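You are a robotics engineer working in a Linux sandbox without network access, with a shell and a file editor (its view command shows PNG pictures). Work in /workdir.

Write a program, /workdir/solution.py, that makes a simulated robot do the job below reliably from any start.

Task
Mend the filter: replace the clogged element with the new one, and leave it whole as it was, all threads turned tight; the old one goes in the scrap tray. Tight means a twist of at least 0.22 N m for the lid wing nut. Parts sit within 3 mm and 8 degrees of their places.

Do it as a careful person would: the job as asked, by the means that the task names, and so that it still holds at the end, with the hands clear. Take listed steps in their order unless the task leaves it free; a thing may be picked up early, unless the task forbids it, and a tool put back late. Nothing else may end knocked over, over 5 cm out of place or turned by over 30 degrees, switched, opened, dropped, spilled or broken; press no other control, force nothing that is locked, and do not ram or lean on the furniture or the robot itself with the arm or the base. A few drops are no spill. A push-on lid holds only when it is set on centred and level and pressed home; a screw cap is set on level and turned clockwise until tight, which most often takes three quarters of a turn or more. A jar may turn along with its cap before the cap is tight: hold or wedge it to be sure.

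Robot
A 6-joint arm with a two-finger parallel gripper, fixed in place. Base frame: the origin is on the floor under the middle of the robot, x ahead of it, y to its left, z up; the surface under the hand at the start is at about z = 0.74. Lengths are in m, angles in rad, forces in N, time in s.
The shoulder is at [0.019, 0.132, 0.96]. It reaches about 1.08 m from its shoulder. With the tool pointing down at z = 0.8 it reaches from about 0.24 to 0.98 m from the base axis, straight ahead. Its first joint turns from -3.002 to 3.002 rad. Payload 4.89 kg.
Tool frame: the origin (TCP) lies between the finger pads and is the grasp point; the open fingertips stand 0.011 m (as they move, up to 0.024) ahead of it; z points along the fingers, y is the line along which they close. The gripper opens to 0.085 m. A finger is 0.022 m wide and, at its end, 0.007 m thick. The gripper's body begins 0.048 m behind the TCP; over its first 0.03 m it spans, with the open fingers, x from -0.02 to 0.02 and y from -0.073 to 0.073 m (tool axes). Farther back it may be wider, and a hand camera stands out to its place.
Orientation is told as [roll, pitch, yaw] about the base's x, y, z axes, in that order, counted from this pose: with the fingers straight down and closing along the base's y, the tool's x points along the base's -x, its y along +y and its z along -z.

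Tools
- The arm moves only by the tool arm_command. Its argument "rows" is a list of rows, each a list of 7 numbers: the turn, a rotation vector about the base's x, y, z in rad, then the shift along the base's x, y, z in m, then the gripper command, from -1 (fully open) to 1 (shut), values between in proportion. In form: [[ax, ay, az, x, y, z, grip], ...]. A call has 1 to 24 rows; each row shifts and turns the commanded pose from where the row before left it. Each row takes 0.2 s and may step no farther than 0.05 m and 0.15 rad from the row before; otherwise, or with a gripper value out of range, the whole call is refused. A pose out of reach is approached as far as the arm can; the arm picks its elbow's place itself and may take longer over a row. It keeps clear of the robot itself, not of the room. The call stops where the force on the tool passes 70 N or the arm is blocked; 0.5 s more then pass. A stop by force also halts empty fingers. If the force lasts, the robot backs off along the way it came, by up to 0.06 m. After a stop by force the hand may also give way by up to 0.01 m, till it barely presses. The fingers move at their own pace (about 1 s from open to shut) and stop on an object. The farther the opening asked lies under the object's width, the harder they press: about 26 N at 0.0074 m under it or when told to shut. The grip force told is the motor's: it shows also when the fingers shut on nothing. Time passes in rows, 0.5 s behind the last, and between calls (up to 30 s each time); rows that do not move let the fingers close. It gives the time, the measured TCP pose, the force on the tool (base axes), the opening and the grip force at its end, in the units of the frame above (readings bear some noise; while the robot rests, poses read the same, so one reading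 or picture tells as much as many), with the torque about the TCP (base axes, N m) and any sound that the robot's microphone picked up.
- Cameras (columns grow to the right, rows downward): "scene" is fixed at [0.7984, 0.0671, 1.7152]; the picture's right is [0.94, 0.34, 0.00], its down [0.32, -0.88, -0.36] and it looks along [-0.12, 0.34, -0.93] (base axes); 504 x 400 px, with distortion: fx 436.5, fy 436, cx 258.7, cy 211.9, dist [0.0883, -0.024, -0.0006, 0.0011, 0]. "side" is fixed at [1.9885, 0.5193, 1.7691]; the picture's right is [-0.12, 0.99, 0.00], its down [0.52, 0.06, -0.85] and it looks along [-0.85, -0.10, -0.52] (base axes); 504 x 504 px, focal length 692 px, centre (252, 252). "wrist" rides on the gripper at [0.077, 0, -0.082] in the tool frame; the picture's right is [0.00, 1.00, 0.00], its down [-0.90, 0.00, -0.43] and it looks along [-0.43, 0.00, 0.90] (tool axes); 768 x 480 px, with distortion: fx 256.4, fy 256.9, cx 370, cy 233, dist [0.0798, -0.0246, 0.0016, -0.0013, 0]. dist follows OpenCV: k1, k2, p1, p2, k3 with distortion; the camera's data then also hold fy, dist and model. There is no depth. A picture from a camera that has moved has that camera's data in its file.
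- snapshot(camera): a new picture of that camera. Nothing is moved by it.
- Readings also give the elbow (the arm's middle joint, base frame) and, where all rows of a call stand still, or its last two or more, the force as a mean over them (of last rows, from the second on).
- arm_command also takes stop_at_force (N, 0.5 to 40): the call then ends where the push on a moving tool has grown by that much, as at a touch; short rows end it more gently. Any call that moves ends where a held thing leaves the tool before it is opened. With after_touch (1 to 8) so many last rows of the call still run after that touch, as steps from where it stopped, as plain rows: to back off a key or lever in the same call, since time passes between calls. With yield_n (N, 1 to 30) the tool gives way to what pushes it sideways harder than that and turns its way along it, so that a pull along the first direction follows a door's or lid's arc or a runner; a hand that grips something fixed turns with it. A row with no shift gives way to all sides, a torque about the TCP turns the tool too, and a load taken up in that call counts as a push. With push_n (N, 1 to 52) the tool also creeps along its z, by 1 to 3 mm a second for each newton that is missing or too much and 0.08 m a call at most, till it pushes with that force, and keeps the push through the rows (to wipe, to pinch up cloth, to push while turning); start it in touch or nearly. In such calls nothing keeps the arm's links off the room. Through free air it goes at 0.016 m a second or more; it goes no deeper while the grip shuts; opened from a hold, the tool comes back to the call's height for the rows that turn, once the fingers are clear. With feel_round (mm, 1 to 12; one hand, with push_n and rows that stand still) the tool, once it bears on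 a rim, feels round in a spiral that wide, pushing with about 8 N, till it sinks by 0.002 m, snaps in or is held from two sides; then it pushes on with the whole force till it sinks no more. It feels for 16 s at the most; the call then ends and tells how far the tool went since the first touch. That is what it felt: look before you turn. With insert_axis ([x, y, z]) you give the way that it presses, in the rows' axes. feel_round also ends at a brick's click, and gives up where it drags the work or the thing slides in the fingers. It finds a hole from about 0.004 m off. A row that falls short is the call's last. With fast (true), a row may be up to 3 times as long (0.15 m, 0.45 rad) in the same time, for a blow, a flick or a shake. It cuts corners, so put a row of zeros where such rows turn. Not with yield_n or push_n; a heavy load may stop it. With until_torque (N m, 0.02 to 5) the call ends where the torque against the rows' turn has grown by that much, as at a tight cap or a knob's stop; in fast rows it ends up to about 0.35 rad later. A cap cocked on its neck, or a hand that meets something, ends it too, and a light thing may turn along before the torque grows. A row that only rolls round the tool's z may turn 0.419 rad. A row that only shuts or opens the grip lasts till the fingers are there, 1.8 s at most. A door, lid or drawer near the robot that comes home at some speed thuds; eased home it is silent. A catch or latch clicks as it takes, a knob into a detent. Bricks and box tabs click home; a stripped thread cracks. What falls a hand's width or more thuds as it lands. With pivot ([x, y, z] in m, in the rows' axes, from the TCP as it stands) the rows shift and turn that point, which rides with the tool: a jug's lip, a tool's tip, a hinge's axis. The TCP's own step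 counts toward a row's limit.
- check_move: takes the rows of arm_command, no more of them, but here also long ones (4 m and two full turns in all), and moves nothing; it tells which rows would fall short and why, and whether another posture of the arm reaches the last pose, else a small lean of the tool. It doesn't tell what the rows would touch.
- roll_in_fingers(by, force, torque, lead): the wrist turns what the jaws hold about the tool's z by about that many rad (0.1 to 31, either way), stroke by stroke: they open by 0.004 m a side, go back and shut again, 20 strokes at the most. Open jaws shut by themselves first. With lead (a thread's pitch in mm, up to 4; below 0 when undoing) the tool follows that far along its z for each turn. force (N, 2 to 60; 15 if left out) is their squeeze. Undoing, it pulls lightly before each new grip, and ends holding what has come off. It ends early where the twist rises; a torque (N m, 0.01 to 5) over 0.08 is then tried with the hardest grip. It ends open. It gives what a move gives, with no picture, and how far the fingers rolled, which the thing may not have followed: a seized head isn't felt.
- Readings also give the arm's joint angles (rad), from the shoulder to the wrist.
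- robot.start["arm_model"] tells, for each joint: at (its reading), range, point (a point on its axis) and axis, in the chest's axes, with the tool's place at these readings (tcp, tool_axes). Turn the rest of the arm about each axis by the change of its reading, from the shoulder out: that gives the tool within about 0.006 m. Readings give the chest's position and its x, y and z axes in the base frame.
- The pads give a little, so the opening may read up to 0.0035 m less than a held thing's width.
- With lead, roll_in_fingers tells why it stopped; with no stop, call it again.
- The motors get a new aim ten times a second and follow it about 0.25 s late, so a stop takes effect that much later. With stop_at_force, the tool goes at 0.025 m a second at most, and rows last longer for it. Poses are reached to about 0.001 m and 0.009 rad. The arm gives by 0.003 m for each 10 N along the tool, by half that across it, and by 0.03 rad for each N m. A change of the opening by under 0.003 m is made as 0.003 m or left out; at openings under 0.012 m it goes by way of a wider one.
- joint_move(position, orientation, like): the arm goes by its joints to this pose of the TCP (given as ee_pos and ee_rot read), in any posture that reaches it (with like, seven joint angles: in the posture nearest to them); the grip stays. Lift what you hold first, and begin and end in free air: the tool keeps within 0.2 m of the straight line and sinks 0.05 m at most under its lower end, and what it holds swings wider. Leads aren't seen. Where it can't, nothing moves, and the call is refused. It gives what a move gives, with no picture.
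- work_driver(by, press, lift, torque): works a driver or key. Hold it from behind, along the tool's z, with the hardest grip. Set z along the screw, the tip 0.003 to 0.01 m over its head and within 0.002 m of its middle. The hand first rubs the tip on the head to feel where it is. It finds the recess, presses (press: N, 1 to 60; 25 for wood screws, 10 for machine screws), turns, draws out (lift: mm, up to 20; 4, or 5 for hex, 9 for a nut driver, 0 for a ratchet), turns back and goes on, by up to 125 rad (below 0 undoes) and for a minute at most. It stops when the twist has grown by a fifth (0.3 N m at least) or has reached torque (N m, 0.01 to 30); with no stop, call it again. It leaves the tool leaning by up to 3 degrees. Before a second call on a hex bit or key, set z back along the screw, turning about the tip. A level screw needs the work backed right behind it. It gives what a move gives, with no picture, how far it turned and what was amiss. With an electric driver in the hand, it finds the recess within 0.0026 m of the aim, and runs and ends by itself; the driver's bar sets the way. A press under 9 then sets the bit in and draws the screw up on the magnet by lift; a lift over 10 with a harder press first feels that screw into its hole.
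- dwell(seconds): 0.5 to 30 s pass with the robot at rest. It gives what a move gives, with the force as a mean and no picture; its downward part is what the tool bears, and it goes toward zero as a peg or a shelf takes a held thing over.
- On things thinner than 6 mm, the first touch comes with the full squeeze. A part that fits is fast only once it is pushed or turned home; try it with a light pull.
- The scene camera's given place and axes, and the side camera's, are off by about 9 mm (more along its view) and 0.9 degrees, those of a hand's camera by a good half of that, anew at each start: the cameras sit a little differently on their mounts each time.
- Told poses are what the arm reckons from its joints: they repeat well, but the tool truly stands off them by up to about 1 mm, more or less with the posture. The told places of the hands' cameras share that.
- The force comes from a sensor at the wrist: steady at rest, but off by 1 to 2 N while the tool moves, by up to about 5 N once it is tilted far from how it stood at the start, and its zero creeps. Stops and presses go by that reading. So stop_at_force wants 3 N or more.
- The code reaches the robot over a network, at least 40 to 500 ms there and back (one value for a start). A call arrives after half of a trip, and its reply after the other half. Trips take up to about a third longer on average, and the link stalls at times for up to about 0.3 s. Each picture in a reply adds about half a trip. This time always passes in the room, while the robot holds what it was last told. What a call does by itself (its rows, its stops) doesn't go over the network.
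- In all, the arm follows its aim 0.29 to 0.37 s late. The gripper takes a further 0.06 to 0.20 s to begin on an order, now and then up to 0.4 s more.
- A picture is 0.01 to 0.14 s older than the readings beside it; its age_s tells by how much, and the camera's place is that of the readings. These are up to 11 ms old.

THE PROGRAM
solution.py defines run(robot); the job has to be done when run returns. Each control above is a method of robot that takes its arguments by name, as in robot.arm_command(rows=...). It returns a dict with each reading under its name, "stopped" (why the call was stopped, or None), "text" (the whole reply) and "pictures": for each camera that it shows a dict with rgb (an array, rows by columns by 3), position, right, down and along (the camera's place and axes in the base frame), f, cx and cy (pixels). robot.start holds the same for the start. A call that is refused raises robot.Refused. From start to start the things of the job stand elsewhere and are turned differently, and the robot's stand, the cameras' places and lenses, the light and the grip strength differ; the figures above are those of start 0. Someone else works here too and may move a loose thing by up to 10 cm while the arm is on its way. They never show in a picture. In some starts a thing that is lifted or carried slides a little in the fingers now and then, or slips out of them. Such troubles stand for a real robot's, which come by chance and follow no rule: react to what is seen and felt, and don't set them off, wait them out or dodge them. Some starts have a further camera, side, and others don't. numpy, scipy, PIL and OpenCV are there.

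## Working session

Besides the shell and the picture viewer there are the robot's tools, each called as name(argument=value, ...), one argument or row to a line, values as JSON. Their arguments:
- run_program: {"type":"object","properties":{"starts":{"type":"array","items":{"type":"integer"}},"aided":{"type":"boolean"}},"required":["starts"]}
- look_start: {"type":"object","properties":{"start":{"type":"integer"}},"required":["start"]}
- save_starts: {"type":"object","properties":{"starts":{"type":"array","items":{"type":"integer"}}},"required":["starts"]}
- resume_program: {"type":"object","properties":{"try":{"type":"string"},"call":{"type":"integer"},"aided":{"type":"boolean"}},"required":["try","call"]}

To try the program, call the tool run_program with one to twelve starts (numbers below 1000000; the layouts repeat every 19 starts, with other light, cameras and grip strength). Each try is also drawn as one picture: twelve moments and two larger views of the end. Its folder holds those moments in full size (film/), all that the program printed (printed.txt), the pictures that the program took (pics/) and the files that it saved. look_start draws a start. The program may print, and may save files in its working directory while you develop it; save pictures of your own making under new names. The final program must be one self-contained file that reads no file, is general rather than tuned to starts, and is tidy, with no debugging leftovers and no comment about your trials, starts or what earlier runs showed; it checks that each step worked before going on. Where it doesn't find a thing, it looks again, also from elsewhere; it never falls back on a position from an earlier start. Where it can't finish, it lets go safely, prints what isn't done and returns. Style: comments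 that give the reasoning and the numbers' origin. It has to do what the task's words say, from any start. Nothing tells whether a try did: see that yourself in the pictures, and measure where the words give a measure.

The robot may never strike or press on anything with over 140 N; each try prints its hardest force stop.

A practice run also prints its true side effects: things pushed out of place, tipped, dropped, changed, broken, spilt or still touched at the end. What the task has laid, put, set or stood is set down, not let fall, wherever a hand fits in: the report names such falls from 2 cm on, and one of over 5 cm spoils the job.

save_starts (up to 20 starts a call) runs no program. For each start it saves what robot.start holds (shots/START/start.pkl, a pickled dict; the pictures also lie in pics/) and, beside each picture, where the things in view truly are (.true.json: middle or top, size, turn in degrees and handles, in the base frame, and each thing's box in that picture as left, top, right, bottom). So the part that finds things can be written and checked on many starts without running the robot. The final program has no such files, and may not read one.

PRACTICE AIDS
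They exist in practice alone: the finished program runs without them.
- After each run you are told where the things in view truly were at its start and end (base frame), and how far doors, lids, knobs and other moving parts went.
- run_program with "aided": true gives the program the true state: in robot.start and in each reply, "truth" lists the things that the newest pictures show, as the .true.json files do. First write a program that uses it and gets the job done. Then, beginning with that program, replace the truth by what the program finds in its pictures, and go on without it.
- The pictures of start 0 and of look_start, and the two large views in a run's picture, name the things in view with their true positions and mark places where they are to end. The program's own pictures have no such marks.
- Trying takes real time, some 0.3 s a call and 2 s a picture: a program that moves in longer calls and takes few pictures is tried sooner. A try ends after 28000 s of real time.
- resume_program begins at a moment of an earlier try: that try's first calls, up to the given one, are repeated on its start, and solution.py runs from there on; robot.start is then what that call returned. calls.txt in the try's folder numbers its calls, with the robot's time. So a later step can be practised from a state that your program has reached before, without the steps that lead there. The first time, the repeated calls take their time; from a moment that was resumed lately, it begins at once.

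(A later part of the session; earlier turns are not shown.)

run_program(
  starts=[0],
  aided=true,
)

```text
start 0: the program ran to its end; ended at 23 s after 16 calls; force stops 0; side effects: none; picture: runs/002_start0/film.png
truly, at the start (base frame, m): new element middle [0.791, 0.475, 0.796], turned 159.0 degrees; filter lid middle [0.588, 0.433, 0.869], turned 45.0 degrees; lid wing nut middle [0.547, 0.392, 0.886], turned 45.0 degrees; lid wing nut middle [0.629, 0.474, 0.886], turned 45.0 degrees; scrap top [0.574, 0.221, 0.744], turned 45.0 degrees; scrap tray middle [0.574, 0.221, 0.757], turned 45.0 degrees; filter housing middle [0.586, 0.435, 0.815], turned 45.0 degrees
truly, at the end (base frame, m): new element middle [0.791, 0.475, 0.796], turned 159.0 degrees; filter lid middle [0.588, 0.433, 0.869], turned 45.0 degrees; lid wing nut middle [0.547, 0.392, 0.886], turned 45.0 degrees; lid wing nut middle [0.629, 0.474, 0.886], turned 45.0 degrees; scrap top [0.574, 0.221, 0.744], turned 45.0 degrees; filter housing middle [0.586, 0.435, 0.815], turned 45.0 degrees; scrap tray middle [0.574, 0.221, 0.757], turned 45.0 degrees; return filter leaflet middle [0.41, 0.643, 0.873], turned 52.0 degrees
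.0851
grasp_force: 0.1
joint angles: [0.48, 0.476, 0.0, 1.4, 1.88, 1.567, -1.873]
elbow: [0.2299, 0.096, 1.3378]
joints allow a turn about the tool's z of: [4.887, -1.047]
chest position: [-0.0001, -0.0, 0.9599]
chest axes: [[1.0, -0.0001, 0.0], [0.0001, 1.0, 0.0001], [0.0, -0.0001, 1.0]] []
want [0.59012132 0.43087868 0.978     ]
taken dict_keys(['stopped', 'text', 'taken', 'truth', 'pictures'])
time: 14.3
ee_pos: [0.5888, 0.432, 0.9278]
ee_rot: [-0.002, 0.0, 2.354]
contact_force: [-0.3, -0.3, -0.1]
moment: [0.04, -0.01, 0.0]
width: 0.0851
grasp_force: 0.1
joint angles: [0.487, 0.52, 0.0, 1.47, 1.991, 1.571, -1.866]
elbow: [0.2431, 0.105, 1.3289]
joints allow a turn about the tool's z of: [4.887, -1.047]
chest position: [-0.0001, 0.0001, 0.9599]
chest axes: [[1.0, 0.0, 0.0], [0.0, 1.0, 0.0], [0.0, 0.0, 1.0]] []
want [0.588 0.433 0.928]
taken dict_keys(['stopped', 'text', 'taken', 'truth', 'pictures'])
time: 16.4
ee_pos: [0.5889, 0.4318, 0.968]
ee_rot: [-0.004, 0.0, 2.354]
contact_force: [-0.2, -0.2, -0.5]
moment: [0.03, -0.01, 0.0]
width: 0.0851
grasp_force: 0.0
joint angles: [0.487, 0.483, 0.0, 1.415, 1.902, 1.571, -1.866]
elbow: [0.2321, 0.0989, 1.3359]
joints allow a turn about the tool's z of: [4.887, -1.047]
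chest position: [-0.0001, 0.0001, 0.9599]
chest axes: [[1.0, 0.0, 0.0], [0.0, 1.0, 0.0], [0.0, 0.0, 1.0]] []
want [0.588 0.433 0.968]
taken dict_keys(['stopped', 'text', 'taken', 'truth', 'pictures'])
time: 20.4
ee_pos: [0.5862, 0.43, 0.9675]
ee_rot: [-0.005, 0.0, 0.784]
contact_force: [0.1, 0.0, 0.0]
moment: [0.02, 0.02, -0.01]
width: 0.0851
grasp_force: 0.1
joint angles: [0.489, 0.478, 0.0, 1.426, 1.906, 1.576, -0.295]
elbow: [0.229, 0.0979, 1.3369]
joints allow a turn about the tool's z of: [3.316, -2.618]
chest position: [-0.0001, 0.0001, 0.9599]
chest axes: [[1.0, 0.0, 0.0], [0.0, 1.0, 0.0], [0.0, 0.0, 1.0]] []
want [0.58587868 0.43087868 0.968     ]
taken dict_keys(['stopped', 'text', 'taken', 'truth', 'pictures'])
time: 22.6
ee_pos: [0.5477, 0.3905, 0.9278]
ee_rot: [-0.005, -0.003, 0.785]
contact_force: [0.6, 0.4, 0.8]
moment: [-0.05, 0.09, 0.01]
width: 0.0851
grasp_force: 0.1
joint angles: [0.461, 0.393, 0.0, 1.663, 2.061, 1.574, -0.325]
elbow: [0.203, 0.0792, 1.3528]
joints allow a turn about the tool's z of: [3.316, -2.618]
chest position: [-0.0001, 0.0001, 0.9599]
chest axes: [[1.0, 0.0, 0.0], [0.0, 1.0, 0.0], [0.0, 0.0, 1.0]] []
want [0.54698781 0.39198781 0.928     ]
taken dict_keys(['stopped', 'text', 'taken', 'truth', 'pictures'])
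```

```bash
cd /workdir; ls -R runs/002_start0; cat runs/002_start0/calls.txt; head -60 runs/002_start0/printed.txt
```

```text
runs/002_start0:
calls.txt
film
film.png
pics
printed.txt
solution.py

runs/002_start0/film:
00_0s.png
01_0s.png
02_7s.png
03_7s.png
04_7s.png
05_12s.png
06_12s.png
07_20s.png
08_20s.png
09_20s.png
10_23s.png
11_23s.png

runs/002_start0/pics:
000_scene.json
000_scene.png
000_side.json
000_side.png
000_wrist.json
000_wrist.png
002_wrist.json
002_wrist.png
005_wrist.json
005_wrist.png
007_wrist.json
007_wrist.png
010_wrist.json
010_wrist.png
012_wrist.json
012_wrist.png
014_wrist.json
014_wrist.png
017_wrist.json
017_wrist.png
019_wrist.json
019_wrist.png
1 4.3 s arm_command
2 4.7 s snapshot
3 6.8 s arm_command
4 7.2 s snapshot
5 9.5 s arm_command
6 9.9 s snapshot
7 12.2 s arm_command
8 12.6 s snapshot
9 14.3 s arm_command
10 14.7 s snapshot
11 16.4 s arm_command
12 16.8 s snapshot
13 20.4 s arm_command
14 20.9 s snapshot
15 22.6 s arm_command
16 23.0 s snapshot
[{'name': 'new element', 'centre': [0.791, 0.475, 0.796], 'size': [0.05, 0.049, 0.112], 'yaw': 159.0, 'tilt': 0, 'foot_top_z': [0.74, 0.852]}, {'name': 'filter lid', 'centre': [0.588, 0.433, 0.869], 'size': [0.138, 0.068, 0.058], 'yaw': 45.0, 'tilt': 0, 'foot_top_z': [0.84, 0.898]}, {'name': 'lid wing nut', 'centre': [0.547, 0.392, 0.886], 'size': [0.04, 0.017, 0.021], 'yaw': 45.0, 'tilt': 0, 'foot_top_z': [0.876, 0.897]}, {'name': 'lid wing nut', 'centre': [0.629, 0.474, 0.886], 'size': [0.04, 0.017, 0.021], 'yaw': 45.0, 'tilt': 0, 'foot_top_z': [0.876, 0.897]}, {'name': 'scrap', 'top': [0.574, 0.221, 0.744], 'size': [0.144, 0.124], 'yaw': 45.0}, {'name': 'scrap tray', 'centre': [0.574, 0.221, 0.757], 'size': [0.15, 0.13, 0.035], 'yaw': 45.0, 'tilt': 0, 'foot_top_z': [0.74, 0.775]}, {'name':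 'filter housing', 'centre': [0.586, 0.435, 0.815], 'size': [0.14, 0.098, 0.151], 'yaw': 45.0, 'tilt': 0, 'foot_top_z': [0.74, 0.89]}]
time: 4.3
ee_pos: [0.5056, 0.5154, 1.0439]
ee_rot: [0.0, -0.295, 2.356]
contact_force: [-1.1, 0.9, 0.3]
moment: [-0.13, -0.16, 0.01]
width: 0.0851
grasp_force: 0.1
joint angles: [0.555, 0.436, 0.0, 1.295, 1.663, 1.283, -1.81]
elbow: [0.209, 0.101, 1.345]
joints allow a turn about the tool's z of: [4.712, -1.222]
chest position: [-0.0001, 0.0001, 0.9599]
chest axes: [[1.0, 0.0, 0.0], [0.0, 1.0, 0.0], [0.0, 0.0, 1.0]] []
want [0.50470737 0.51629263 1.04441746]
taken dict_keys(['stopped', 'text', 'taken', 'truth', 'pictures'])
time: 6.8
ee_pos: [0.3922, 0.4864, 1.0044]
ee_rot: [-0.003, -0.295, 2.355]
contact_force: [-0.3, 1.7, 0.1]
moment: [-0.2, -0.03, 0.05]
width: 0.0851
grasp_force: 0.1
joint angles: [0.618, 0.225, 0.0, 1.693, 1.873, 1.279, -1.742]
elbow: [0.1341, 0.061, 1.3741]
joints allow a turn about the tool's z of: [4.712, -1.222]
chest position: [-0.0002, 0.0001, 0.9599]
chest axes: [[1.0, 0.0, 0.0001], [0.0, 1.0, 0.0], [-0.0001, 0.0, 1.0]] []
want [0.39157029 0.48800836 1.00441746]
taken dict_keys(['stopped', 'text', 'taken', 'truth', 'pictures'])
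time: 9.5
ee_pos: [0.5195, 0.6143, 1.0038]
ee_rot: [0.002, -0.295, 2.355]
contact_force: [-0.6, 1.4, 0.3]
moment: [-0.18, -0.1, 0.04]
width: 0.0851
grasp_force: 0.0
joint angles: [0.66, 0.66, 0.0, 1.054, 1.676, 1.278, -1.7]
elbow: [0.2619, 0.165, 1.296]
joints allow a turn about the tool's z of: [4.712, -1.222]
chest position: [-0.0001, 0.0001, 0.9599]
chest axes: [[1.0, 0.0, 0.0], [0.0, 1.0, 0.0], [0.0, 0.0, 1.0]] []
want [0.51884951 0.61528758 1.00441746]
taken dict_keys(['stopped', 'text', 'taken', 'truth', 'pictures'])
time: 12.2
ee_pos: [0.5909, 0.4288, 0.9777]
ee_rot: [-0.004, -0.004, 2.354]
contact_force: [0.1, 0.1, 0.4]
moment: [-0.01, 0.03, 0.01]
width: 0.0851
grasp_force: 0.1
joint angles: [0.48, 0.476, 0.0, 1.4, 1.88, 1.567, -1.873]
elbow: [0.2299, 0.096, 1.3378]
joints allow a turn about the tool's z of: [4.887, -1.047]
chest position: [-0.0001, -0.0, 0.9599]
chest axes: [[1.0, -0.0001, 0.0], [0.0001, 1.0, 0.0001], [0.0, -0.0001, 1.0]] []
want [0.59012132 0.43087868 0.978     ]
taken dict_keys(['stopped', 'text', 'taken', 'truth', 'pictures'])
time: 14.3
ee_pos: [0.5888, 0.432, 0.9278]
ee_rot: [-0.002, 0.0, 2.354]
```

View /workdir/runs/002_start0/pics/002_wrist.png

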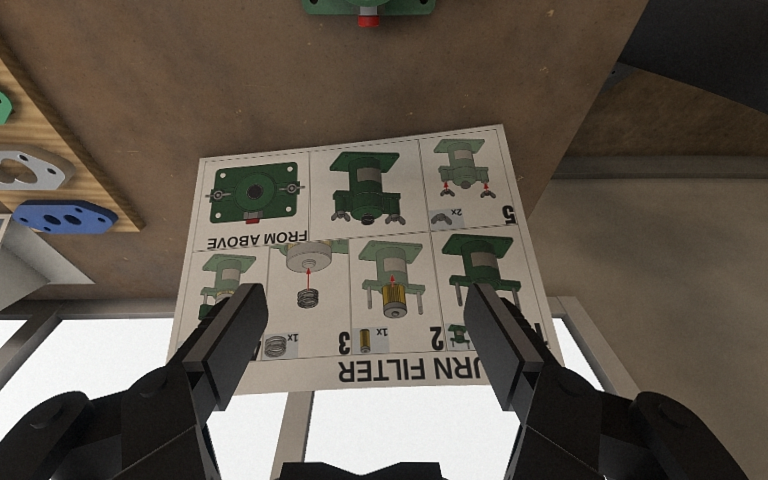

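View /workdir/runs/002_start0/pics/005_wrist.png

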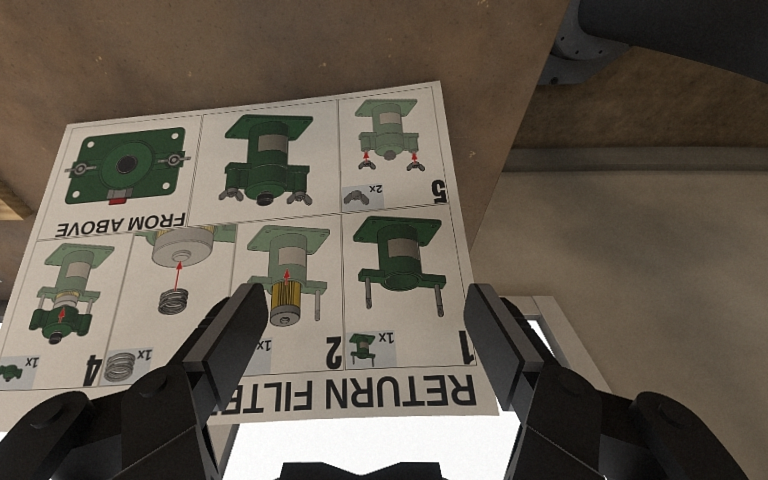

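View /workdir/runs/002_start0/pics/007_wrist.png

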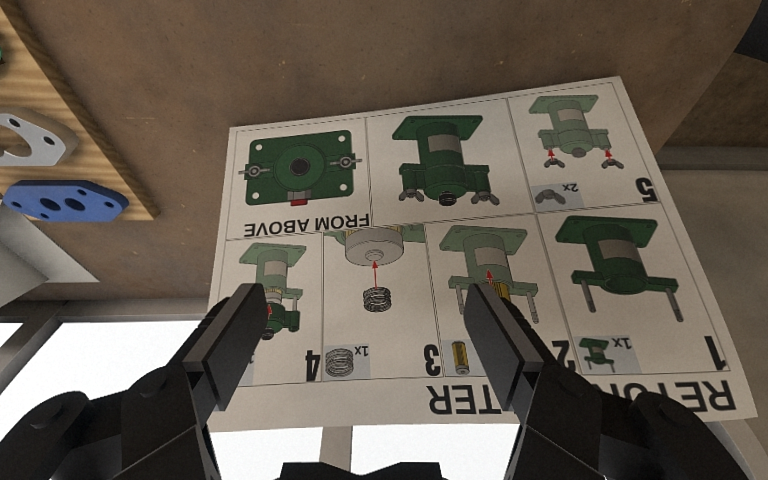

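View /workdir/runs/002_start0/pics/012_wrist.png

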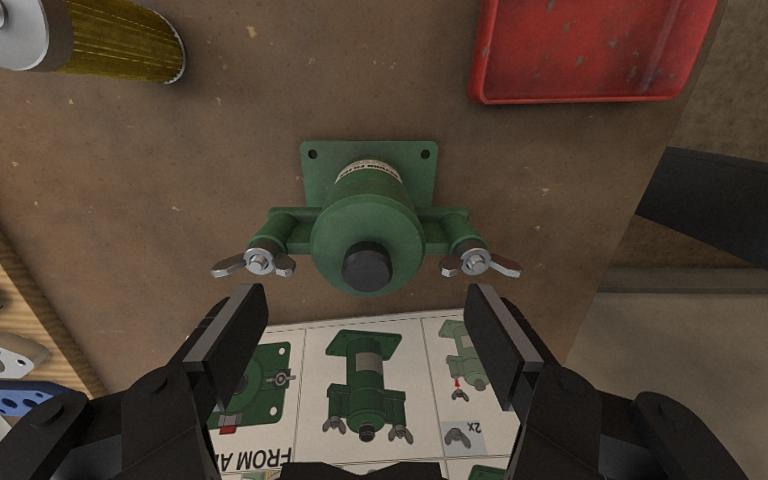

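View /workdir/runs/002_start0/pics/019_wrist.png

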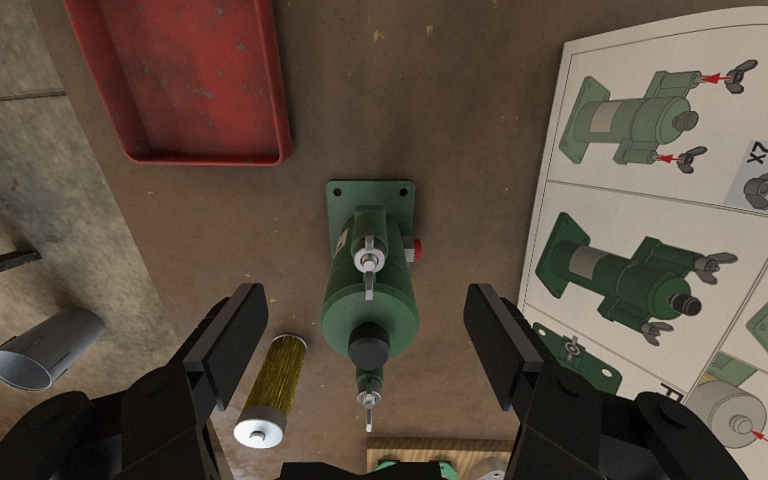

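```bash
cd /workdir; cat > crop.py <<'E'
import sys
from PIL import Image
# usage: crop.py out scale file:x0,y0,x1,y1 ...
out=sys.argv[1]; s=float(sys.argv[2]); ims=[]
for a in sys.argv[3:]:
    f,b=a.split(':'); b=[int(x) for x in b.split(',')]
    im=Image.open(f).convert('RGB').crop(b); ims.append(im.resize((int(im.width*s),int(im.height*s)),Image.BICUBIC))
W=0;rows=[[]]
for im in ims:
    if sum(i.width for i in rows[-1])+im.width>1700 and rows[-1]: rows.append([])
    rows[-1].append(im)
o=Image.new('RGB',(max(sum(i.width for i in r) for r in rows),sum(max(i.height for i in r) for r in rows)))
y=0
for r in rows:
    x=0
    for i in r: o.paste(i,(x,y)); x+=i.width
    y+=max(i.height for i in r)
o.save(out)
E
P=runs/002_start0/pics; python3 crop.py c.png 4 $P/012_wrist.png:190,130,550,310 $P/007_wrist.png:220,110,520,390; python3 -c "
from PIL import Image
Image.open('$P/005_wrist.png').crop((0,80,480,400)).rotate(180).resize((1440,960),Image.BICUBIC).save('c2.png')"
```

```text
(no output)
```

View /workdir/c2.png

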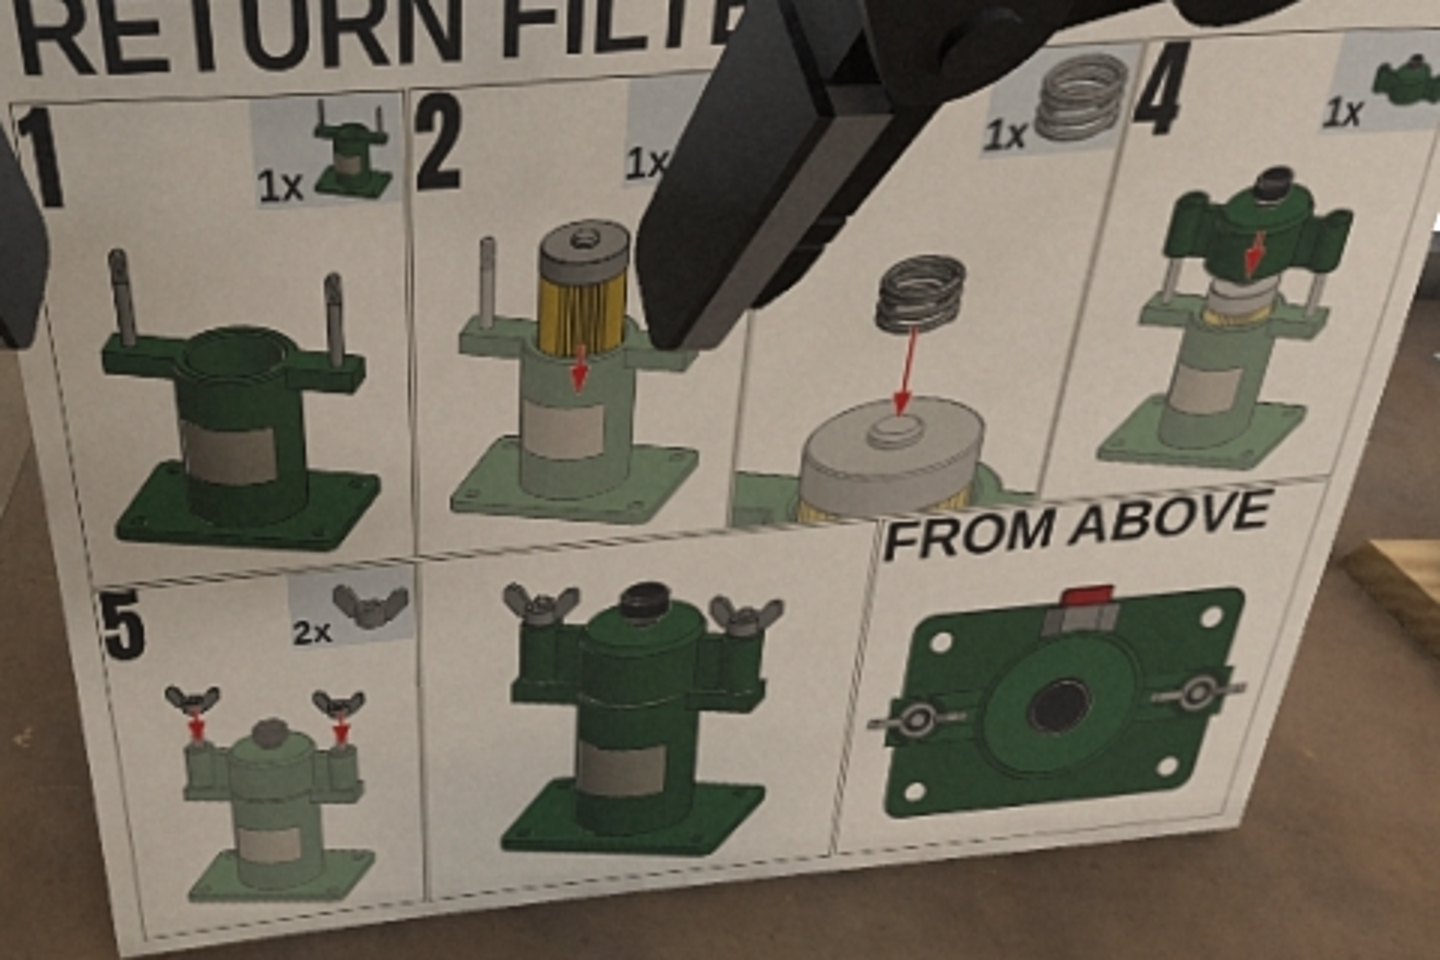

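```bash
cd /workdir; P=runs/002_start0/pics; python3 crop.py c.png 4.5 $P/012_wrist.png:190,130,550,310; python3 crop.py c2.png 5 $P/019_wrist.png:300,200,440,380 $P/019_wrist.png:220,320,320,460
```

```text
(no output)
```

View /workdir/c.png

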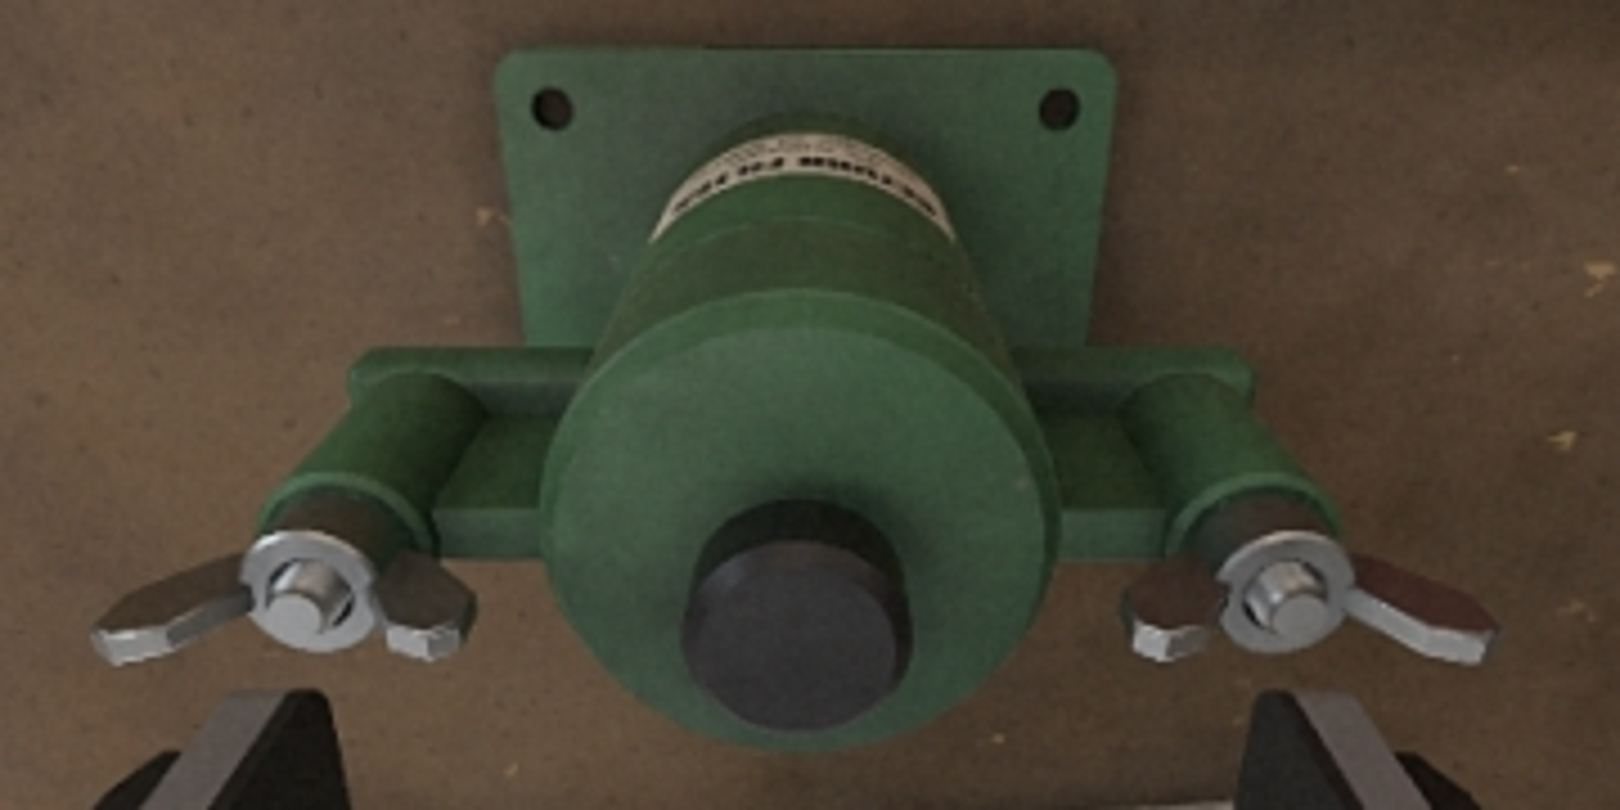

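```bash
cd /workdir; cat > lib.py <<'E'
import numpy as np, pickle, time
from scipy.spatial.transform import Rotation as Rot
np.set_printoptions(precision=4,suppress=True,linewidth=200)
R0=np.diag([-1.,1,-1])
def rot_of(r): return Rot.from_euler('xyz',r['ee_rot']).as_matrix()@R0
def Rz(a): return Rot.from_rotvec([0,0,a]).as_matrix()
def G(w): return float(np.clip(1-2*w/0.085,-1,1))
class A:
    def __init__(s,robot,g=-1):
        s.r=robot; s.last=robot.start; s.g=g; s.n=0
    @property
    def p(s): return np.array(s.last['ee_pos'])
    @property
    def R(s): return rot_of(s.last)
    def log(s,tag=''):
        l=s.last
        extra=[x for x in l['text'].split('\n') if x.split(':')[0] not in ('time','ee_pos','ee_rot','contact_force','moment','width','grasp_force','joint angles','elbow','chest position','chest axes',"joints allow a turn about the tool's z of")]
        print(f"{s.n:3d} {tag:10s} t={l['time']:.1f} p={l['ee_pos']} r={l['ee_rot']} F={l['contact_force']} M={l['moment']} w={l['width']} gf={l['grasp_force']} q6={l['joint angles'][6]} {l['stopped'] or ''} {extra or ''}")
    def call(s,name,tag='',**k):
        s.last=getattr(s.r,name)(**k); s.n+=1; s.log(tag or name); return s.last
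    def rows(s,rows,tag='',**k):
        rows=[[float(x) for x in r] for r in rows]
        for i in range(0,len(rows),24):
            s.call('arm_command',tag,rows=rows[i:i+24],**k)
            if s.last['stopped']: break
        s.g=rows[-1][6]
        return s.last
    def rel(s,d,w=(0,0,0),step=0.04,tag='rel',hold=0,**k):
        d=np.array(d,float); w=np.array(w,float)
        n=int(max(1,np.ceil(np.linalg.norm(d)/step),np.ceil(np.linalg.norm(w)/0.14)))
        return s.rows([[*(w/n),*(d/n),s.g]]*n+[[0]*6+[s.g]]*hold,tag,**k)
    def go(s,p,R=None,tag='go',**k):
        R=s.R if R is None else R
        return s.rel(np.array(p)-s.p,Rot.from_matrix(R@s.R.T).as_rotvec(),tag=tag,**k)
    def grip(s,w):
        return s.rows([[0]*6+[G(w)]],'grip')
    def snap(s,c='wrist'):
        r=s.r.snapshot(camera=c); s.n+=1
        print(s.n,'snap',[(t['name'],t.get('centre'),t['yaw'],t.get('tilt'),t.get('foot_top_z')) for t in r.get('truth',[]) if t['name'] not in ('scrap','scrap tray','return filter leaflet')])
        return r
E
cat > exp.py <<'E'
def run(robot):
    a=A(robot)
    c=np.array([0.588,0.433,0]); yaw=np.radians(45); H=Rz(yaw)
    n=c+H@[-0.058,0,0]
    R=Rz(yaw)@R0
    a.g=G(0.03)
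    a.go(n+[0,0,0.95],R)
    a.rel([0,0,0],hold=3)
    for i in range(3):
        a.go(n+[0,0,0.95],R); print('err',a.p-n-[0,0,.95])
    for d in (0.0005,0.0005,0.0005,-0.0005,-0.0005,-0.0005):
        a.rel([d,0,0])
    a.go(n+[0,0,0.902],R,stop_at_force=5)
    a.go(n+[0,0,0.902],R)
    a.snap()
    a.grip(0)
    a.rel([0,0,0],hold=3)
    a.snap()
    for i in range(8):
        a.rel([0,0,0],[0,0,0.1],hold=2)
    a.snap()
    for i in range(3):
        a.rel([0,0,0],[0,0,0.4],hold=2)
    a.snap()
E
cat lib.py exp.py > solution.py
```

```text
(no output)
```

run_program(
  starts=[0],
  aided=true,
)

```text
start 0: the program ran to its end; ended at 45 s after 30 calls; force stops 0; side effects: rf nut0 is still touched; picture: runs/003_start0/film.png
truly, at the start (base frame, m): new element middle [0.791, 0.475, 0.796], turned 159.0 degrees; filter lid middle [0.588, 0.433, 0.869], turned 45.0 degrees; lid wing nut middle [0.547, 0.392, 0.886], turned 45.0 degrees; lid wing nut middle [0.629, 0.474, 0.886], turned 45.0 degrees; scrap top [0.574, 0.221, 0.744], turned 45.0 degrees; scrap tray middle [0.574, 0.221, 0.757], turned 45.0 degrees; filter housing middle [0.586, 0.435, 0.815], turned 45.0 degrees
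truly, at the end (base frame, m): new element middle [0.791, 0.475, 0.796], turned 159.0 degrees; filter lid middle [0.588, 0.433, 0.869], turned 45.0 degrees; lid wing nut middle [0.547, 0.392, 0.887], turned 135.0 degrees; lid wing nut middle [0.629, 0.474, 0.886], turned 45.0 degrees; scrap top [0.574, 0.221, 0.744], turned 45.0 degrees; filter housing middle [0.586, 0.435, 0.815], turned 45.0 degrees; scrap tray middle [0.574, 0.221, 0.757], turned 45.0 degrees; return filter leaflet middle [0.41, 0.643, 0.873], turned 52.0 degrees
166 gf=25.7 q6=-0.421  ['mean force: [1.26, -2.39, 0.35]']
 19 rel        t=27.7 p=[0.5473, 0.3919, 0.9019] r=[-0.002, -0.009, 0.983] F=[-0.1, 0.5, -0.5] M=[-0.01, 0.0, -0.03] w=0.0166 gf=25.8 q6=-0.522  ['mean force: [0.11, 0.01, -0.33]']
 20 rel        t=29.3 p=[0.5473, 0.392, 0.9019] r=[0.0, -0.009, 1.08] F=[-0.3, 0.6, 0.2] M=[-0.06, 0.02, 0.07] w=0.0163 gf=25.9 q6=-0.62  ['mean force: [-0.06, 0.32, -0.2]']
 21 rel        t=31.1 p=[0.5473, 0.392, 0.9019] r=[-0.002, -0.008, 1.183] F=[-0.6, 0.0, 0.6] M=[0.01, 0.06, -0.1] w=0.0157 gf=25.9 q6=-0.723  ['mean force: [-0.43, 0.16, 0.0]']
 22 rel        t=32.7 p=[0.5472, 0.392, 0.9019] r=[0.0, -0.009, 1.279] F=[0.1, 0.4, 0.1] M=[0.04, -0.02, -0.15] w=0.016 gf=26.2 q6=-0.82  ['mean force: [0.04, 0.46, 0.51]']
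 23 rel        t=34.4 p=[0.5472, 0.392, 0.9019] r=[0.0, -0.009, 1.379] F=[-0.9, 0.2, 0.5] M=[-0.02, -0.1, -0.07] w=0.016 gf=25.8 q6=-0.92  ['mean force: [-0.55, 0.33, 0.58]']
 24 rel        t=36.0 p=[0.5472, 0.392, 0.9019] r=[0.0, -0.009, 1.478] F=[-0.9, -0.2, -0.2] M=[0.05, -0.05, -0.02] w=0.016 gf=25.5 q6=-1.019  ['mean force: [-0.58, 0.01, -0.11]']
 25 rel        t=37.7 p=[0.5471, 0.392, 0.9019] r=[0.0, -0.009, 1.581] F=[-0.3, 0.5, -0.1] M=[-0.05, 0.02, -0.03] w=0.016 gf=26.5 q6=-1.122  ['mean force: [-0.52, 0.22, 0.19]']
26 snap [('new element', [0.791, 0.475, 0.796], 159.0, 0, [0.74, 0.852]), ('filter lid', [0.588, 0.433, 0.869], 45.0, 0, [0.84, 0.898]), ('lid wing nut', [0.547, 0.392, 0.887], 66.0, 0, [0.876, 0.897]), ('lid wing nut', [0.629, 0.474, 0.886], 45.0, 0, [0.876, 0.897]), ('filter housing', [0.586, 0.435, 0.815], 45.0, 0, [0.74, 0.89])]
 27 rel        t=40.4 p=[0.5469, 0.392, 0.902] r=[0.0, -0.009, 1.979] F=[-0.8, 0.1, -0.3] M=[-0.02, -0.04, 0.02] w=0.016 gf=25.3 q6=-1.522  ['mean force: [-0.42, 0.05, -0.16]']
 28 rel        t=42.4 p=[0.5467, 0.3921, 0.902] r=[0.002, -0.008, 2.381] F=[-0.6, -0.3, 0.1] M=[0.01, -0.04, 0.01] w=0.016 gf=25.8 q6=-1.922  ['mean force: [-0.33, -0.06, 0.21]']
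 29 rel        t=44.5 p=[0.5466, 0.3919, 0.902] r=[0.002, -0.008, 2.787] F=[-3.1, -1.5, 0.9] M=[0.0, -0.01, -0.04] w=0.016 gf=25.5 q6=-2.328  ['mean force: [-3.18, -1.6, 0.98]']
30 snap [('new element', [0.791, 0.475, 0.796], 159.0, 0, [0.74, 0.852]), ('filter lid', [0.588, 0.433, 0.869], 45.0, 0, [0.84, 0.898]), ('lid wing nut', [0.547, 0.392, 0.887], 135.0, 0, [0.876, 0.897]), ('lid wing nut', [0.629, 0.474, 0.886], 45.0, 0, [0.876, 0.897]), ('filter housing', [0.586, 0.435, 0.815], 45.0, 0, [0.74, 0.89])]
```

```bash
cd /workdir; cat $(ls -d runs/* | tail -1)/printed.txt
```

```text
  1 go         t=2.1 p=[0.5466, 0.3916, 0.95] r=[0.0, 0.002, 0.784] F=[0.2, 0.4, -0.5] M=[-0.04, 0.02, 0.01] w=0.0304 gf=0.1 q6=-0.323  
  2 rel        t=4.0 p=[0.5467, 0.3915, 0.9499] r=[0.002, 0.002, 0.784] F=[0.0, 0.3, -0.1] M=[-0.04, 0.01, 0.01] w=0.0304 gf=0.1 q6=-0.323  ['mean force: [0.28, 0.26, -0.03]']
  3 go         t=5.2 p=[0.5476, 0.3917, 0.9498] r=[0.002, 0.002, 0.784] F=[-0.5, -0.4, 0.3] M=[0.06, -0.07, 0.0] w=0.0304 gf=0.1 q6=-0.323  
err [ 0.0006 -0.0003 -0.0002]
  4 go         t=6.5 p=[0.547, 0.3927, 0.951] r=[0.002, 0.002, 0.784] F=[0.2, -0.5, -0.4] M=[0.08, 0.04, 0.0] w=0.0304 gf=0.1 q6=-0.321  
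err [0.     0.0007 0.001 ]
  5 go         t=7.7 p=[0.5467, 0.3913, 0.9501] r=[-0.002, -0.007, 0.784] F=[-0.3, -0.3, 0.1] M=[0.05, -0.04, 0.01] w=0.0304 gf=0.2 q6=-0.323  
err [-0.0003 -0.0007  0.0001]
  6 rel        t=9.0 p=[0.5475, 0.3916, 0.9498] r=[-0.002, -0.007, 0.784] F=[0.0, -0.1, -0.4] M=[0.01, 0.0, 0.01] w=0.0304 gf=0.0 q6=-0.323  
  7 rel        t=10.3 p=[0.5475, 0.3916, 0.95] r=[-0.002, -0.007, 0.784] F=[-0.1, -0.4, -0.1] M=[0.05, -0.01, 0.01] w=0.0304 gf=0.1 q6=-0.323  
  8 rel        t=11.5 p=[0.5483, 0.3919, 0.9499] r=[-0.002, -0.007, 0.784] F=[0.2, -0.1, 0.3] M=[0.01, 0.02, 0.01] w=0.0304 gf=0.1 q6=-0.323  
  9 rel        t=12.8 p=[0.5476, 0.3917, 0.95] r=[-0.002, -0.007, 0.784] F=[0.0, 0.2, 0.0] M=[-0.02, 0.0, 0.01] w=0.0304 gf=0.1 q6=-0.323  
 10 rel        t=14.1 p=[0.5476, 0.3917, 0.9499] r=[-0.002, -0.007, 0.784] F=[0.2, 0.1, -0.3] M=[-0.01, 0.03, 0.01] w=0.0304 gf=0.0 q6=-0.323  
 11 rel        t=15.3 p=[0.5465, 0.3913, 0.9502] r=[-0.002, -0.007, 0.784] F=[0.0, 0.2, -0.2] M=[-0.02, 0.0, -0.01] w=0.0304 gf=0.1 q6=-0.323  
 12 go         t=18.3 p=[0.5471, 0.3917, 0.9016] r=[-0.005, 0.007, 0.792] F=[-0.1, -0.2, -0.3] M=[0.04, 0.0, 0.0] w=0.0304 gf=0.0 q6=-0.328  
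 13 go         t=19.5 p=[0.5469, 0.3926, 0.902] r=[-0.002, -0.007, 0.784] F=[0.2, -0.2, 0.4] M=[0.04, 0.05, 0.0] w=0.0304 gf=0.0 q6=-0.321  
14 snap [('new element', [0.791, 0.475, 0.796], 159.0, 0, [0.74, 0.852]), ('filter lid', [0.588, 0.433, 0.869], 45.0, 0, [0.84, 0.898]), ('lid wing nut', [0.547, 0.392, 0.886], 45.0, 0, [0.876, 0.897]), ('lid wing nut', [0.629, 0.474, 0.886], 45.0, 0, [0.876, 0.897]), ('filter housing', [0.586, 0.435, 0.815], 45.0, 0, [0.74, 0.89])]
 15 grip       t=21.9 p=[0.5473, 0.3917, 0.9019] r=[-0.003, -0.005, 0.784] F=[1.6, -1.4, 0.1] M=[-0.08, -0.1, 0.01] w=0.0166 gf=26.1 q6=-0.321  ['mean force: [1.38, -0.96, -0.01]']
 16 rel        t=23.7 p=[0.5472, 0.3917, 0.9019] r=[-0.003, -0.005, 0.784] F=[1.9, -1.6, -0.1] M=[-0.06, -0.07, -0.02] w=0.0166 gf=25.5 q6=-0.321  ['mean force: [1.95, -1.48, 0.06]']
17 snap [('new element', [0.791, 0.475, 0.796], 159.0, 0, [0.74, 0.852]), ('filter lid', [0.588, 0.433, 0.869], 45.0, 0, [0.84, 0.898]), ('lid wing nut', [0.547, 0.392, 0.886], 45.0, 0, [0.876, 0.897]), ('lid wing nut', [0.629, 0.474, 0.886], 45.0, 0, [0.876, 0.897]), ('filter housing', [0.586, 0.435, 0.815], 45.0, 0, [0.74, 0.89])]
 18 rel        t=26.0 p=[0.5474, 0.3919, 0.9019] r=[0.0, -0.009, 0.881] F=[1.5, -2.8, 0.4] M=[-0.03, -0.04, -0.08] w=0.0166 gf=25.7 q6=-0.421  ['mean force: [1.26, -2.39, 0.35]']
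 19 rel        t=27.7 p=[0.5473, 0.3919, 0.9019] r=[-0.002, -0.009, 0.983] F=[-0.1, 0.5, -0.5] M=[-0.01, 0.0, -0.03] w=0.0166 gf=25.8 q6=-0.522  ['mean force: [0.11, 0.01, -0.33]']
 20 rel        t=29.3 p=[0.5473, 0.392, 0.9019] r=[0.0, -0.009, 1.08] F=[-0.3, 0.6, 0.2] M=[-0.06, 0.02, 0.07] w=0.0163 gf=25.9 q6=-0.62  ['mean force: [-0.06, 0.32, -0.2]']
 21 rel        t=31.1 p=[0.5473, 0.392, 0.9019] r=[-0.002, -0.008, 1.183] F=[-0.6, 0.0, 0.6] M=[0.01, 0.06, -0.1] w=0.0157 gf=25.9 q6=-0.723  ['mean force: [-0.43, 0.16, 0.0]']
 22 rel        t=32.7 p=[0.5472, 0.392, 0.9019] r=[0.0, -0.009, 1.279] F=[0.1, 0.4, 0.1] M=[0.04, -0.02, -0.15] w=0.016 gf=26.2 q6=-0.82  ['mean force: [0.04, 0.46, 0.51]']
 23 rel        t=34.4 p=[0.5472, 0.392, 0.9019] r=[0.0, -0.009, 1.379] F=[-0.9, 0.2, 0.5] M=[-0.02, -0.1, -0.07] w=0.016 gf=25.8 q6=-0.92  ['mean force: [-0.55, 0.33, 0.58]']
 24 rel        t=36.0 p=[0.5472, 0.392, 0.9019] r=[0.0, -0.009, 1.478] F=[-0.9, -0.2, -0.2] M=[0.05, -0.05, -0.02] w=0.016 gf=25.5 q6=-1.019  ['mean force: [-0.58, 0.01, -0.11]']
 25 rel        t=37.7 p=[0.5471, 0.392, 0.9019] r=[0.0, -0.009, 1.581] F=[-0.3, 0.5, -0.1] M=[-0.05, 0.02, -0.03] w=0.016 gf=26.5 q6=-1.122  ['mean force: [-0.52, 0.22, 0.19]']
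26 snap [('new element', [0.791, 0.475, 0.796], 159.0, 0, [0.74, 0.852]), ('filter lid', [0.588, 0.433, 0.869], 45.0, 0, [0.84, 0.898]), ('lid wing nut', [0.547, 0.392, 0.887], 66.0, 0, [0.876, 0.897]), ('lid wing nut', [0.629, 0.474, 0.886], 45.0, 0, [0.876, 0.897]), ('filter housing', [0.586, 0.435, 0.815], 45.0, 0, [0.74, 0.89])]
 27 rel        t=40.4 p=[0.5469, 0.392, 0.902] r=[0.0, -0.009, 1.979] F=[-0.8, 0.1, -0.3] M=[-0.02, -0.04, 0.02] w=0.016 gf=25.3 q6=-1.522  ['mean force: [-0.42, 0.05, -0.16]']
 28 rel        t=42.4 p=[0.5467, 0.3921, 0.902] r=[0.002, -0.008, 2.381] F=[-0.6, -0.3, 0.1] M=[0.01, -0.04, 0.01] w=0.016 gf=25.8 q6=-1.922  ['mean force: [-0.33, -0.06, 0.21]']
 29 rel        t=44.5 p=[0.5466, 0.3919, 0.902] r=[0.002, -0.008, 2.787] F=[-3.1, -1.5, 0.9] M=[0.0, -0.01, -0.04] w=0.016 gf=25.5 q6=-2.328  ['mean force: [-3.18, -1.6, 0.98]']
30 snap [('new element', [0.791, 0.475, 0.796], 159.0, 0, [0.74, 0.852]), ('filter lid', [0.588, 0.433, 0.869], 45.0, 0, [0.84, 0.898]), ('lid wing nut', [0.547, 0.392, 0.887], 135.0, 0, [0.876, 0.897]), ('lid wing nut', [0.629, 0.474, 0.886], 45.0, 0, [0.876, 0.897]), ('filter housing', [0.586, 0.435, 0.815], 45.0, 0, [0.74, 0.89])]
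```

```bash
cd /workdir; cat > exp.py <<'E'
def run(robot):
    a=A(robot)
    c=np.array([0.588,0.433,0]); yaw=np.radians(45); H=Rz(yaw)
    n=c+H@[-0.058,0,0]
    R=Rz(yaw)@R0
    a.g=G(0.03)
    a.go(n+[0,0,0.95],R)
    def st(d,w=(0,0,0)):
        l=robot.arm_command(rows=[[*map(float,w),*map(float,d),a.g]]); a.last=l
        print(d,w,np.round((a.p-n-[0,0,.95])*1000,1),l['ee_rot'],l['joint angles'],l['moment'])
    for d in [0.0002]*12+[-0.0002]*12: st([d,0,0])
    for d in [0.0002]*8+[-0.0002]*8: st([0,d,0])
    for d in [0.0002]*8+[-0.0002]*8: st([0,0,d])
    for d in [0.002]*6+[-0.002]*6: st([0,0,0],[0,d,0])
    for d in [0.02,-0.02]*3: st([0,0,d])
    for d in [0.02,-0.02]*3: st([d,0,0])
E
cat lib.py exp.py > solution.py
```

```text
(no output)
```

run_program(
  starts=[0],
  aided=true,
)

```text
start 0: the program ran to its end; ended at 103 s after 81 calls; force stops 0; side effects: none; picture: runs/004_start0/film.png
truly, at the start (base frame, m): new element middle [0.791, 0.475, 0.796], turned 159.0 degrees; filter lid middle [0.588, 0.433, 0.869], turned 45.0 degrees; lid wing nut middle [0.547, 0.392, 0.886], turned 45.0 degrees; lid wing nut middle [0.629, 0.474, 0.886], turned 45.0 degrees; scrap top [0.574, 0.221, 0.744], turned 45.0 degrees; scrap tray middle [0.574, 0.221, 0.757], turned 45.0 degrees; filter housing middle [0.586, 0.435, 0.815], turned 45.0 degrees
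truly, at the end (base frame, m): new element middle [0.791, 0.475, 0.796], turned 159.0 degrees; filter lid middle [0.588, 0.433, 0.869], turned 45.0 degrees; lid wing nut middle [0.547, 0.392, 0.886], turned 45.0 degrees; lid wing nut middle [0.629, 0.474, 0.886], turned 45.0 degrees; scrap top [0.574, 0.221, 0.744], turned 45.0 degrees; filter housing middle [0.586, 0.435, 0.815], turned 45.0 degrees; scrap tray middle [0.574, 0.221, 0.757], turned 45.0 degrees; return filter leaflet middle [0.41, 0.643, 0.873], turned 52.0 degrees
 0.0, 0.01]
[0, 0, 0] [0, 0.002, 0] [ 0.6 -0.3  0.6] [0.012, 0.012, 0.782] [0.457, 0.377, 0.0, 1.616, 1.979, 1.564, -0.323] [-0.04, -0.02, -0.01]
[0, 0, 0] [0, -0.002, 0] [ 0.6 -0.4  0.5] [0.012, 0.012, 0.782] [0.457, 0.377, 0.0, 1.616, 1.979, 1.564, -0.323] [-0.07, -0.03, -0.01]
[0, 0, 0] [0, -0.002, 0] [ 0.6 -0.4  0.5] [0.008, 0.004, 0.782] [0.459, 0.374, 0.0, 1.625, 1.991, 1.564, -0.323] [-0.05, -0.07, 0.0]
[0, 0, 0] [0, -0.002, 0] [ 0.5 -0.4  0.6] [0.008, 0.004, 0.782] [0.459, 0.374, 0.0, 1.625, 1.991, 1.564, -0.323] [-0.07, -0.11, 0.0]
[0, 0, 0] [0, -0.002, 0] [ 0.5 -0.4  0.5] [0.008, 0.004, 0.782] [0.459, 0.374, 0.0, 1.625, 1.991, 1.564, -0.323] [-0.04, -0.04, -0.01]
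[0, 0, 0] [0, -0.002, 0] [ 0.5 -0.4  0.5] [0.008, 0.004, 0.782] [0.459, 0.374, 0.0, 1.625, 1.991, 1.564, -0.323] [-0.04, -0.04, 0.0]
[0, 0, 0] [0, -0.002, 0] [ 0.4 -0.4  0.6] [-0.003, 0.0, 0.78] [0.463, 0.372, 0.0, 1.63, 2.002, 1.574, -0.318] [0.06, -0.01, 0.0]
[0, 0, 0.02] (0, 0, 0) [ 0.2 -0.3 20. ] [-0.003, 0.0, 0.78] [0.463, 0.353, 0.0, 1.602, 1.957, 1.574, -0.319] [-0.02, 0.0, -0.01]
[0, 0, -0.02] (0, 0, 0) [ 0.3 -0.2  0.5] [-0.003, 0.0, 0.78] [0.463, 0.372, 0.0, 1.628, 2.002, 1.574, -0.319] [0.03, 0.0, 0.01]
[0, 0, 0.02] (0, 0, 0) [-0.4 -0.5 20.6] [-0.003, 0.0, 0.78] [0.463, 0.351, 0.0, 1.602, 1.957, 1.574, -0.319] [-0.09, -0.03, -0.01]
[0, 0, -0.02] (0, 0, 0) [-0.3 -0.3 -0.1] [-0.003, 0.0, 0.78] [0.463, 0.372, 0.0, 1.632, 2.004, 1.574, -0.318] [0.02, 0.0, 0.01]
[0, 0, 0.02] (0, 0, 0) [-0.4 -0.4 20.4] [-0.003, 0.0, 0.78] [0.463, 0.353, 0.0, 1.602, 1.957, 1.574, -0.318] [0.01, 0.0, -0.01]
[0, 0, -0.02] (0, 0, 0) [ 0.1 -0.2 -0.3] [-0.003, 0.0, 0.78] [0.463, 0.372, 0.0, 1.63, 2.004, 1.574, -0.319] [0.0, -0.07, 0.0]
[0.02, 0, 0] (0, 0, 0) [20.1 -0.6  0.6] [-0.001, 0.0, 0.782] [0.449, 0.407, 0.0, 1.58, 1.986, 1.573, -0.333] [0.03, -0.06, 0.0]
[-0.02, 0, 0] (0, 0, 0) [ 0.7 -1.1  0.1] [-0.003, -0.002, 0.78] [0.461, 0.37, 0.0, 1.632, 2.005, 1.574, -0.319] [0.06, -0.03, 0.0]
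[0.02, 0, 0] (0, 0, 0) [20.  -0.5  0.1] [-0.001, 0.002, 0.782] [0.447, 0.407, 0.0, 1.58, 1.986, 1.573, -0.333] [0.04, -0.05, 0.01]
[-0.02, 0, 0] (0, 0, 0) [ 0.  -0.9  0.1] [-0.003, -0.002, 0.78] [0.463, 0.37, 0.0, 1.632, 2.005, 1.574, -0.319] [-0.02, 0.06, 0.0]
[0.02, 0, 0] (0, 0, 0) [19.8 -0.4  0.1] [-0.001, 0.0, 0.782] [0.449, 0.407, 0.0, 1.581, 1.986, 1.573, -0.333] [-0.02, 0.01, -0.01]
[-0.02, 0, 0] (0, 0, 0) [ 0.1 -1.1  0. ] [-0.003, -0.002, 0.78] [0.461, 0.37, 0.0, 1.634, 2.005, 1.574, -0.319] [0.08, -0.03, -0.01]
```

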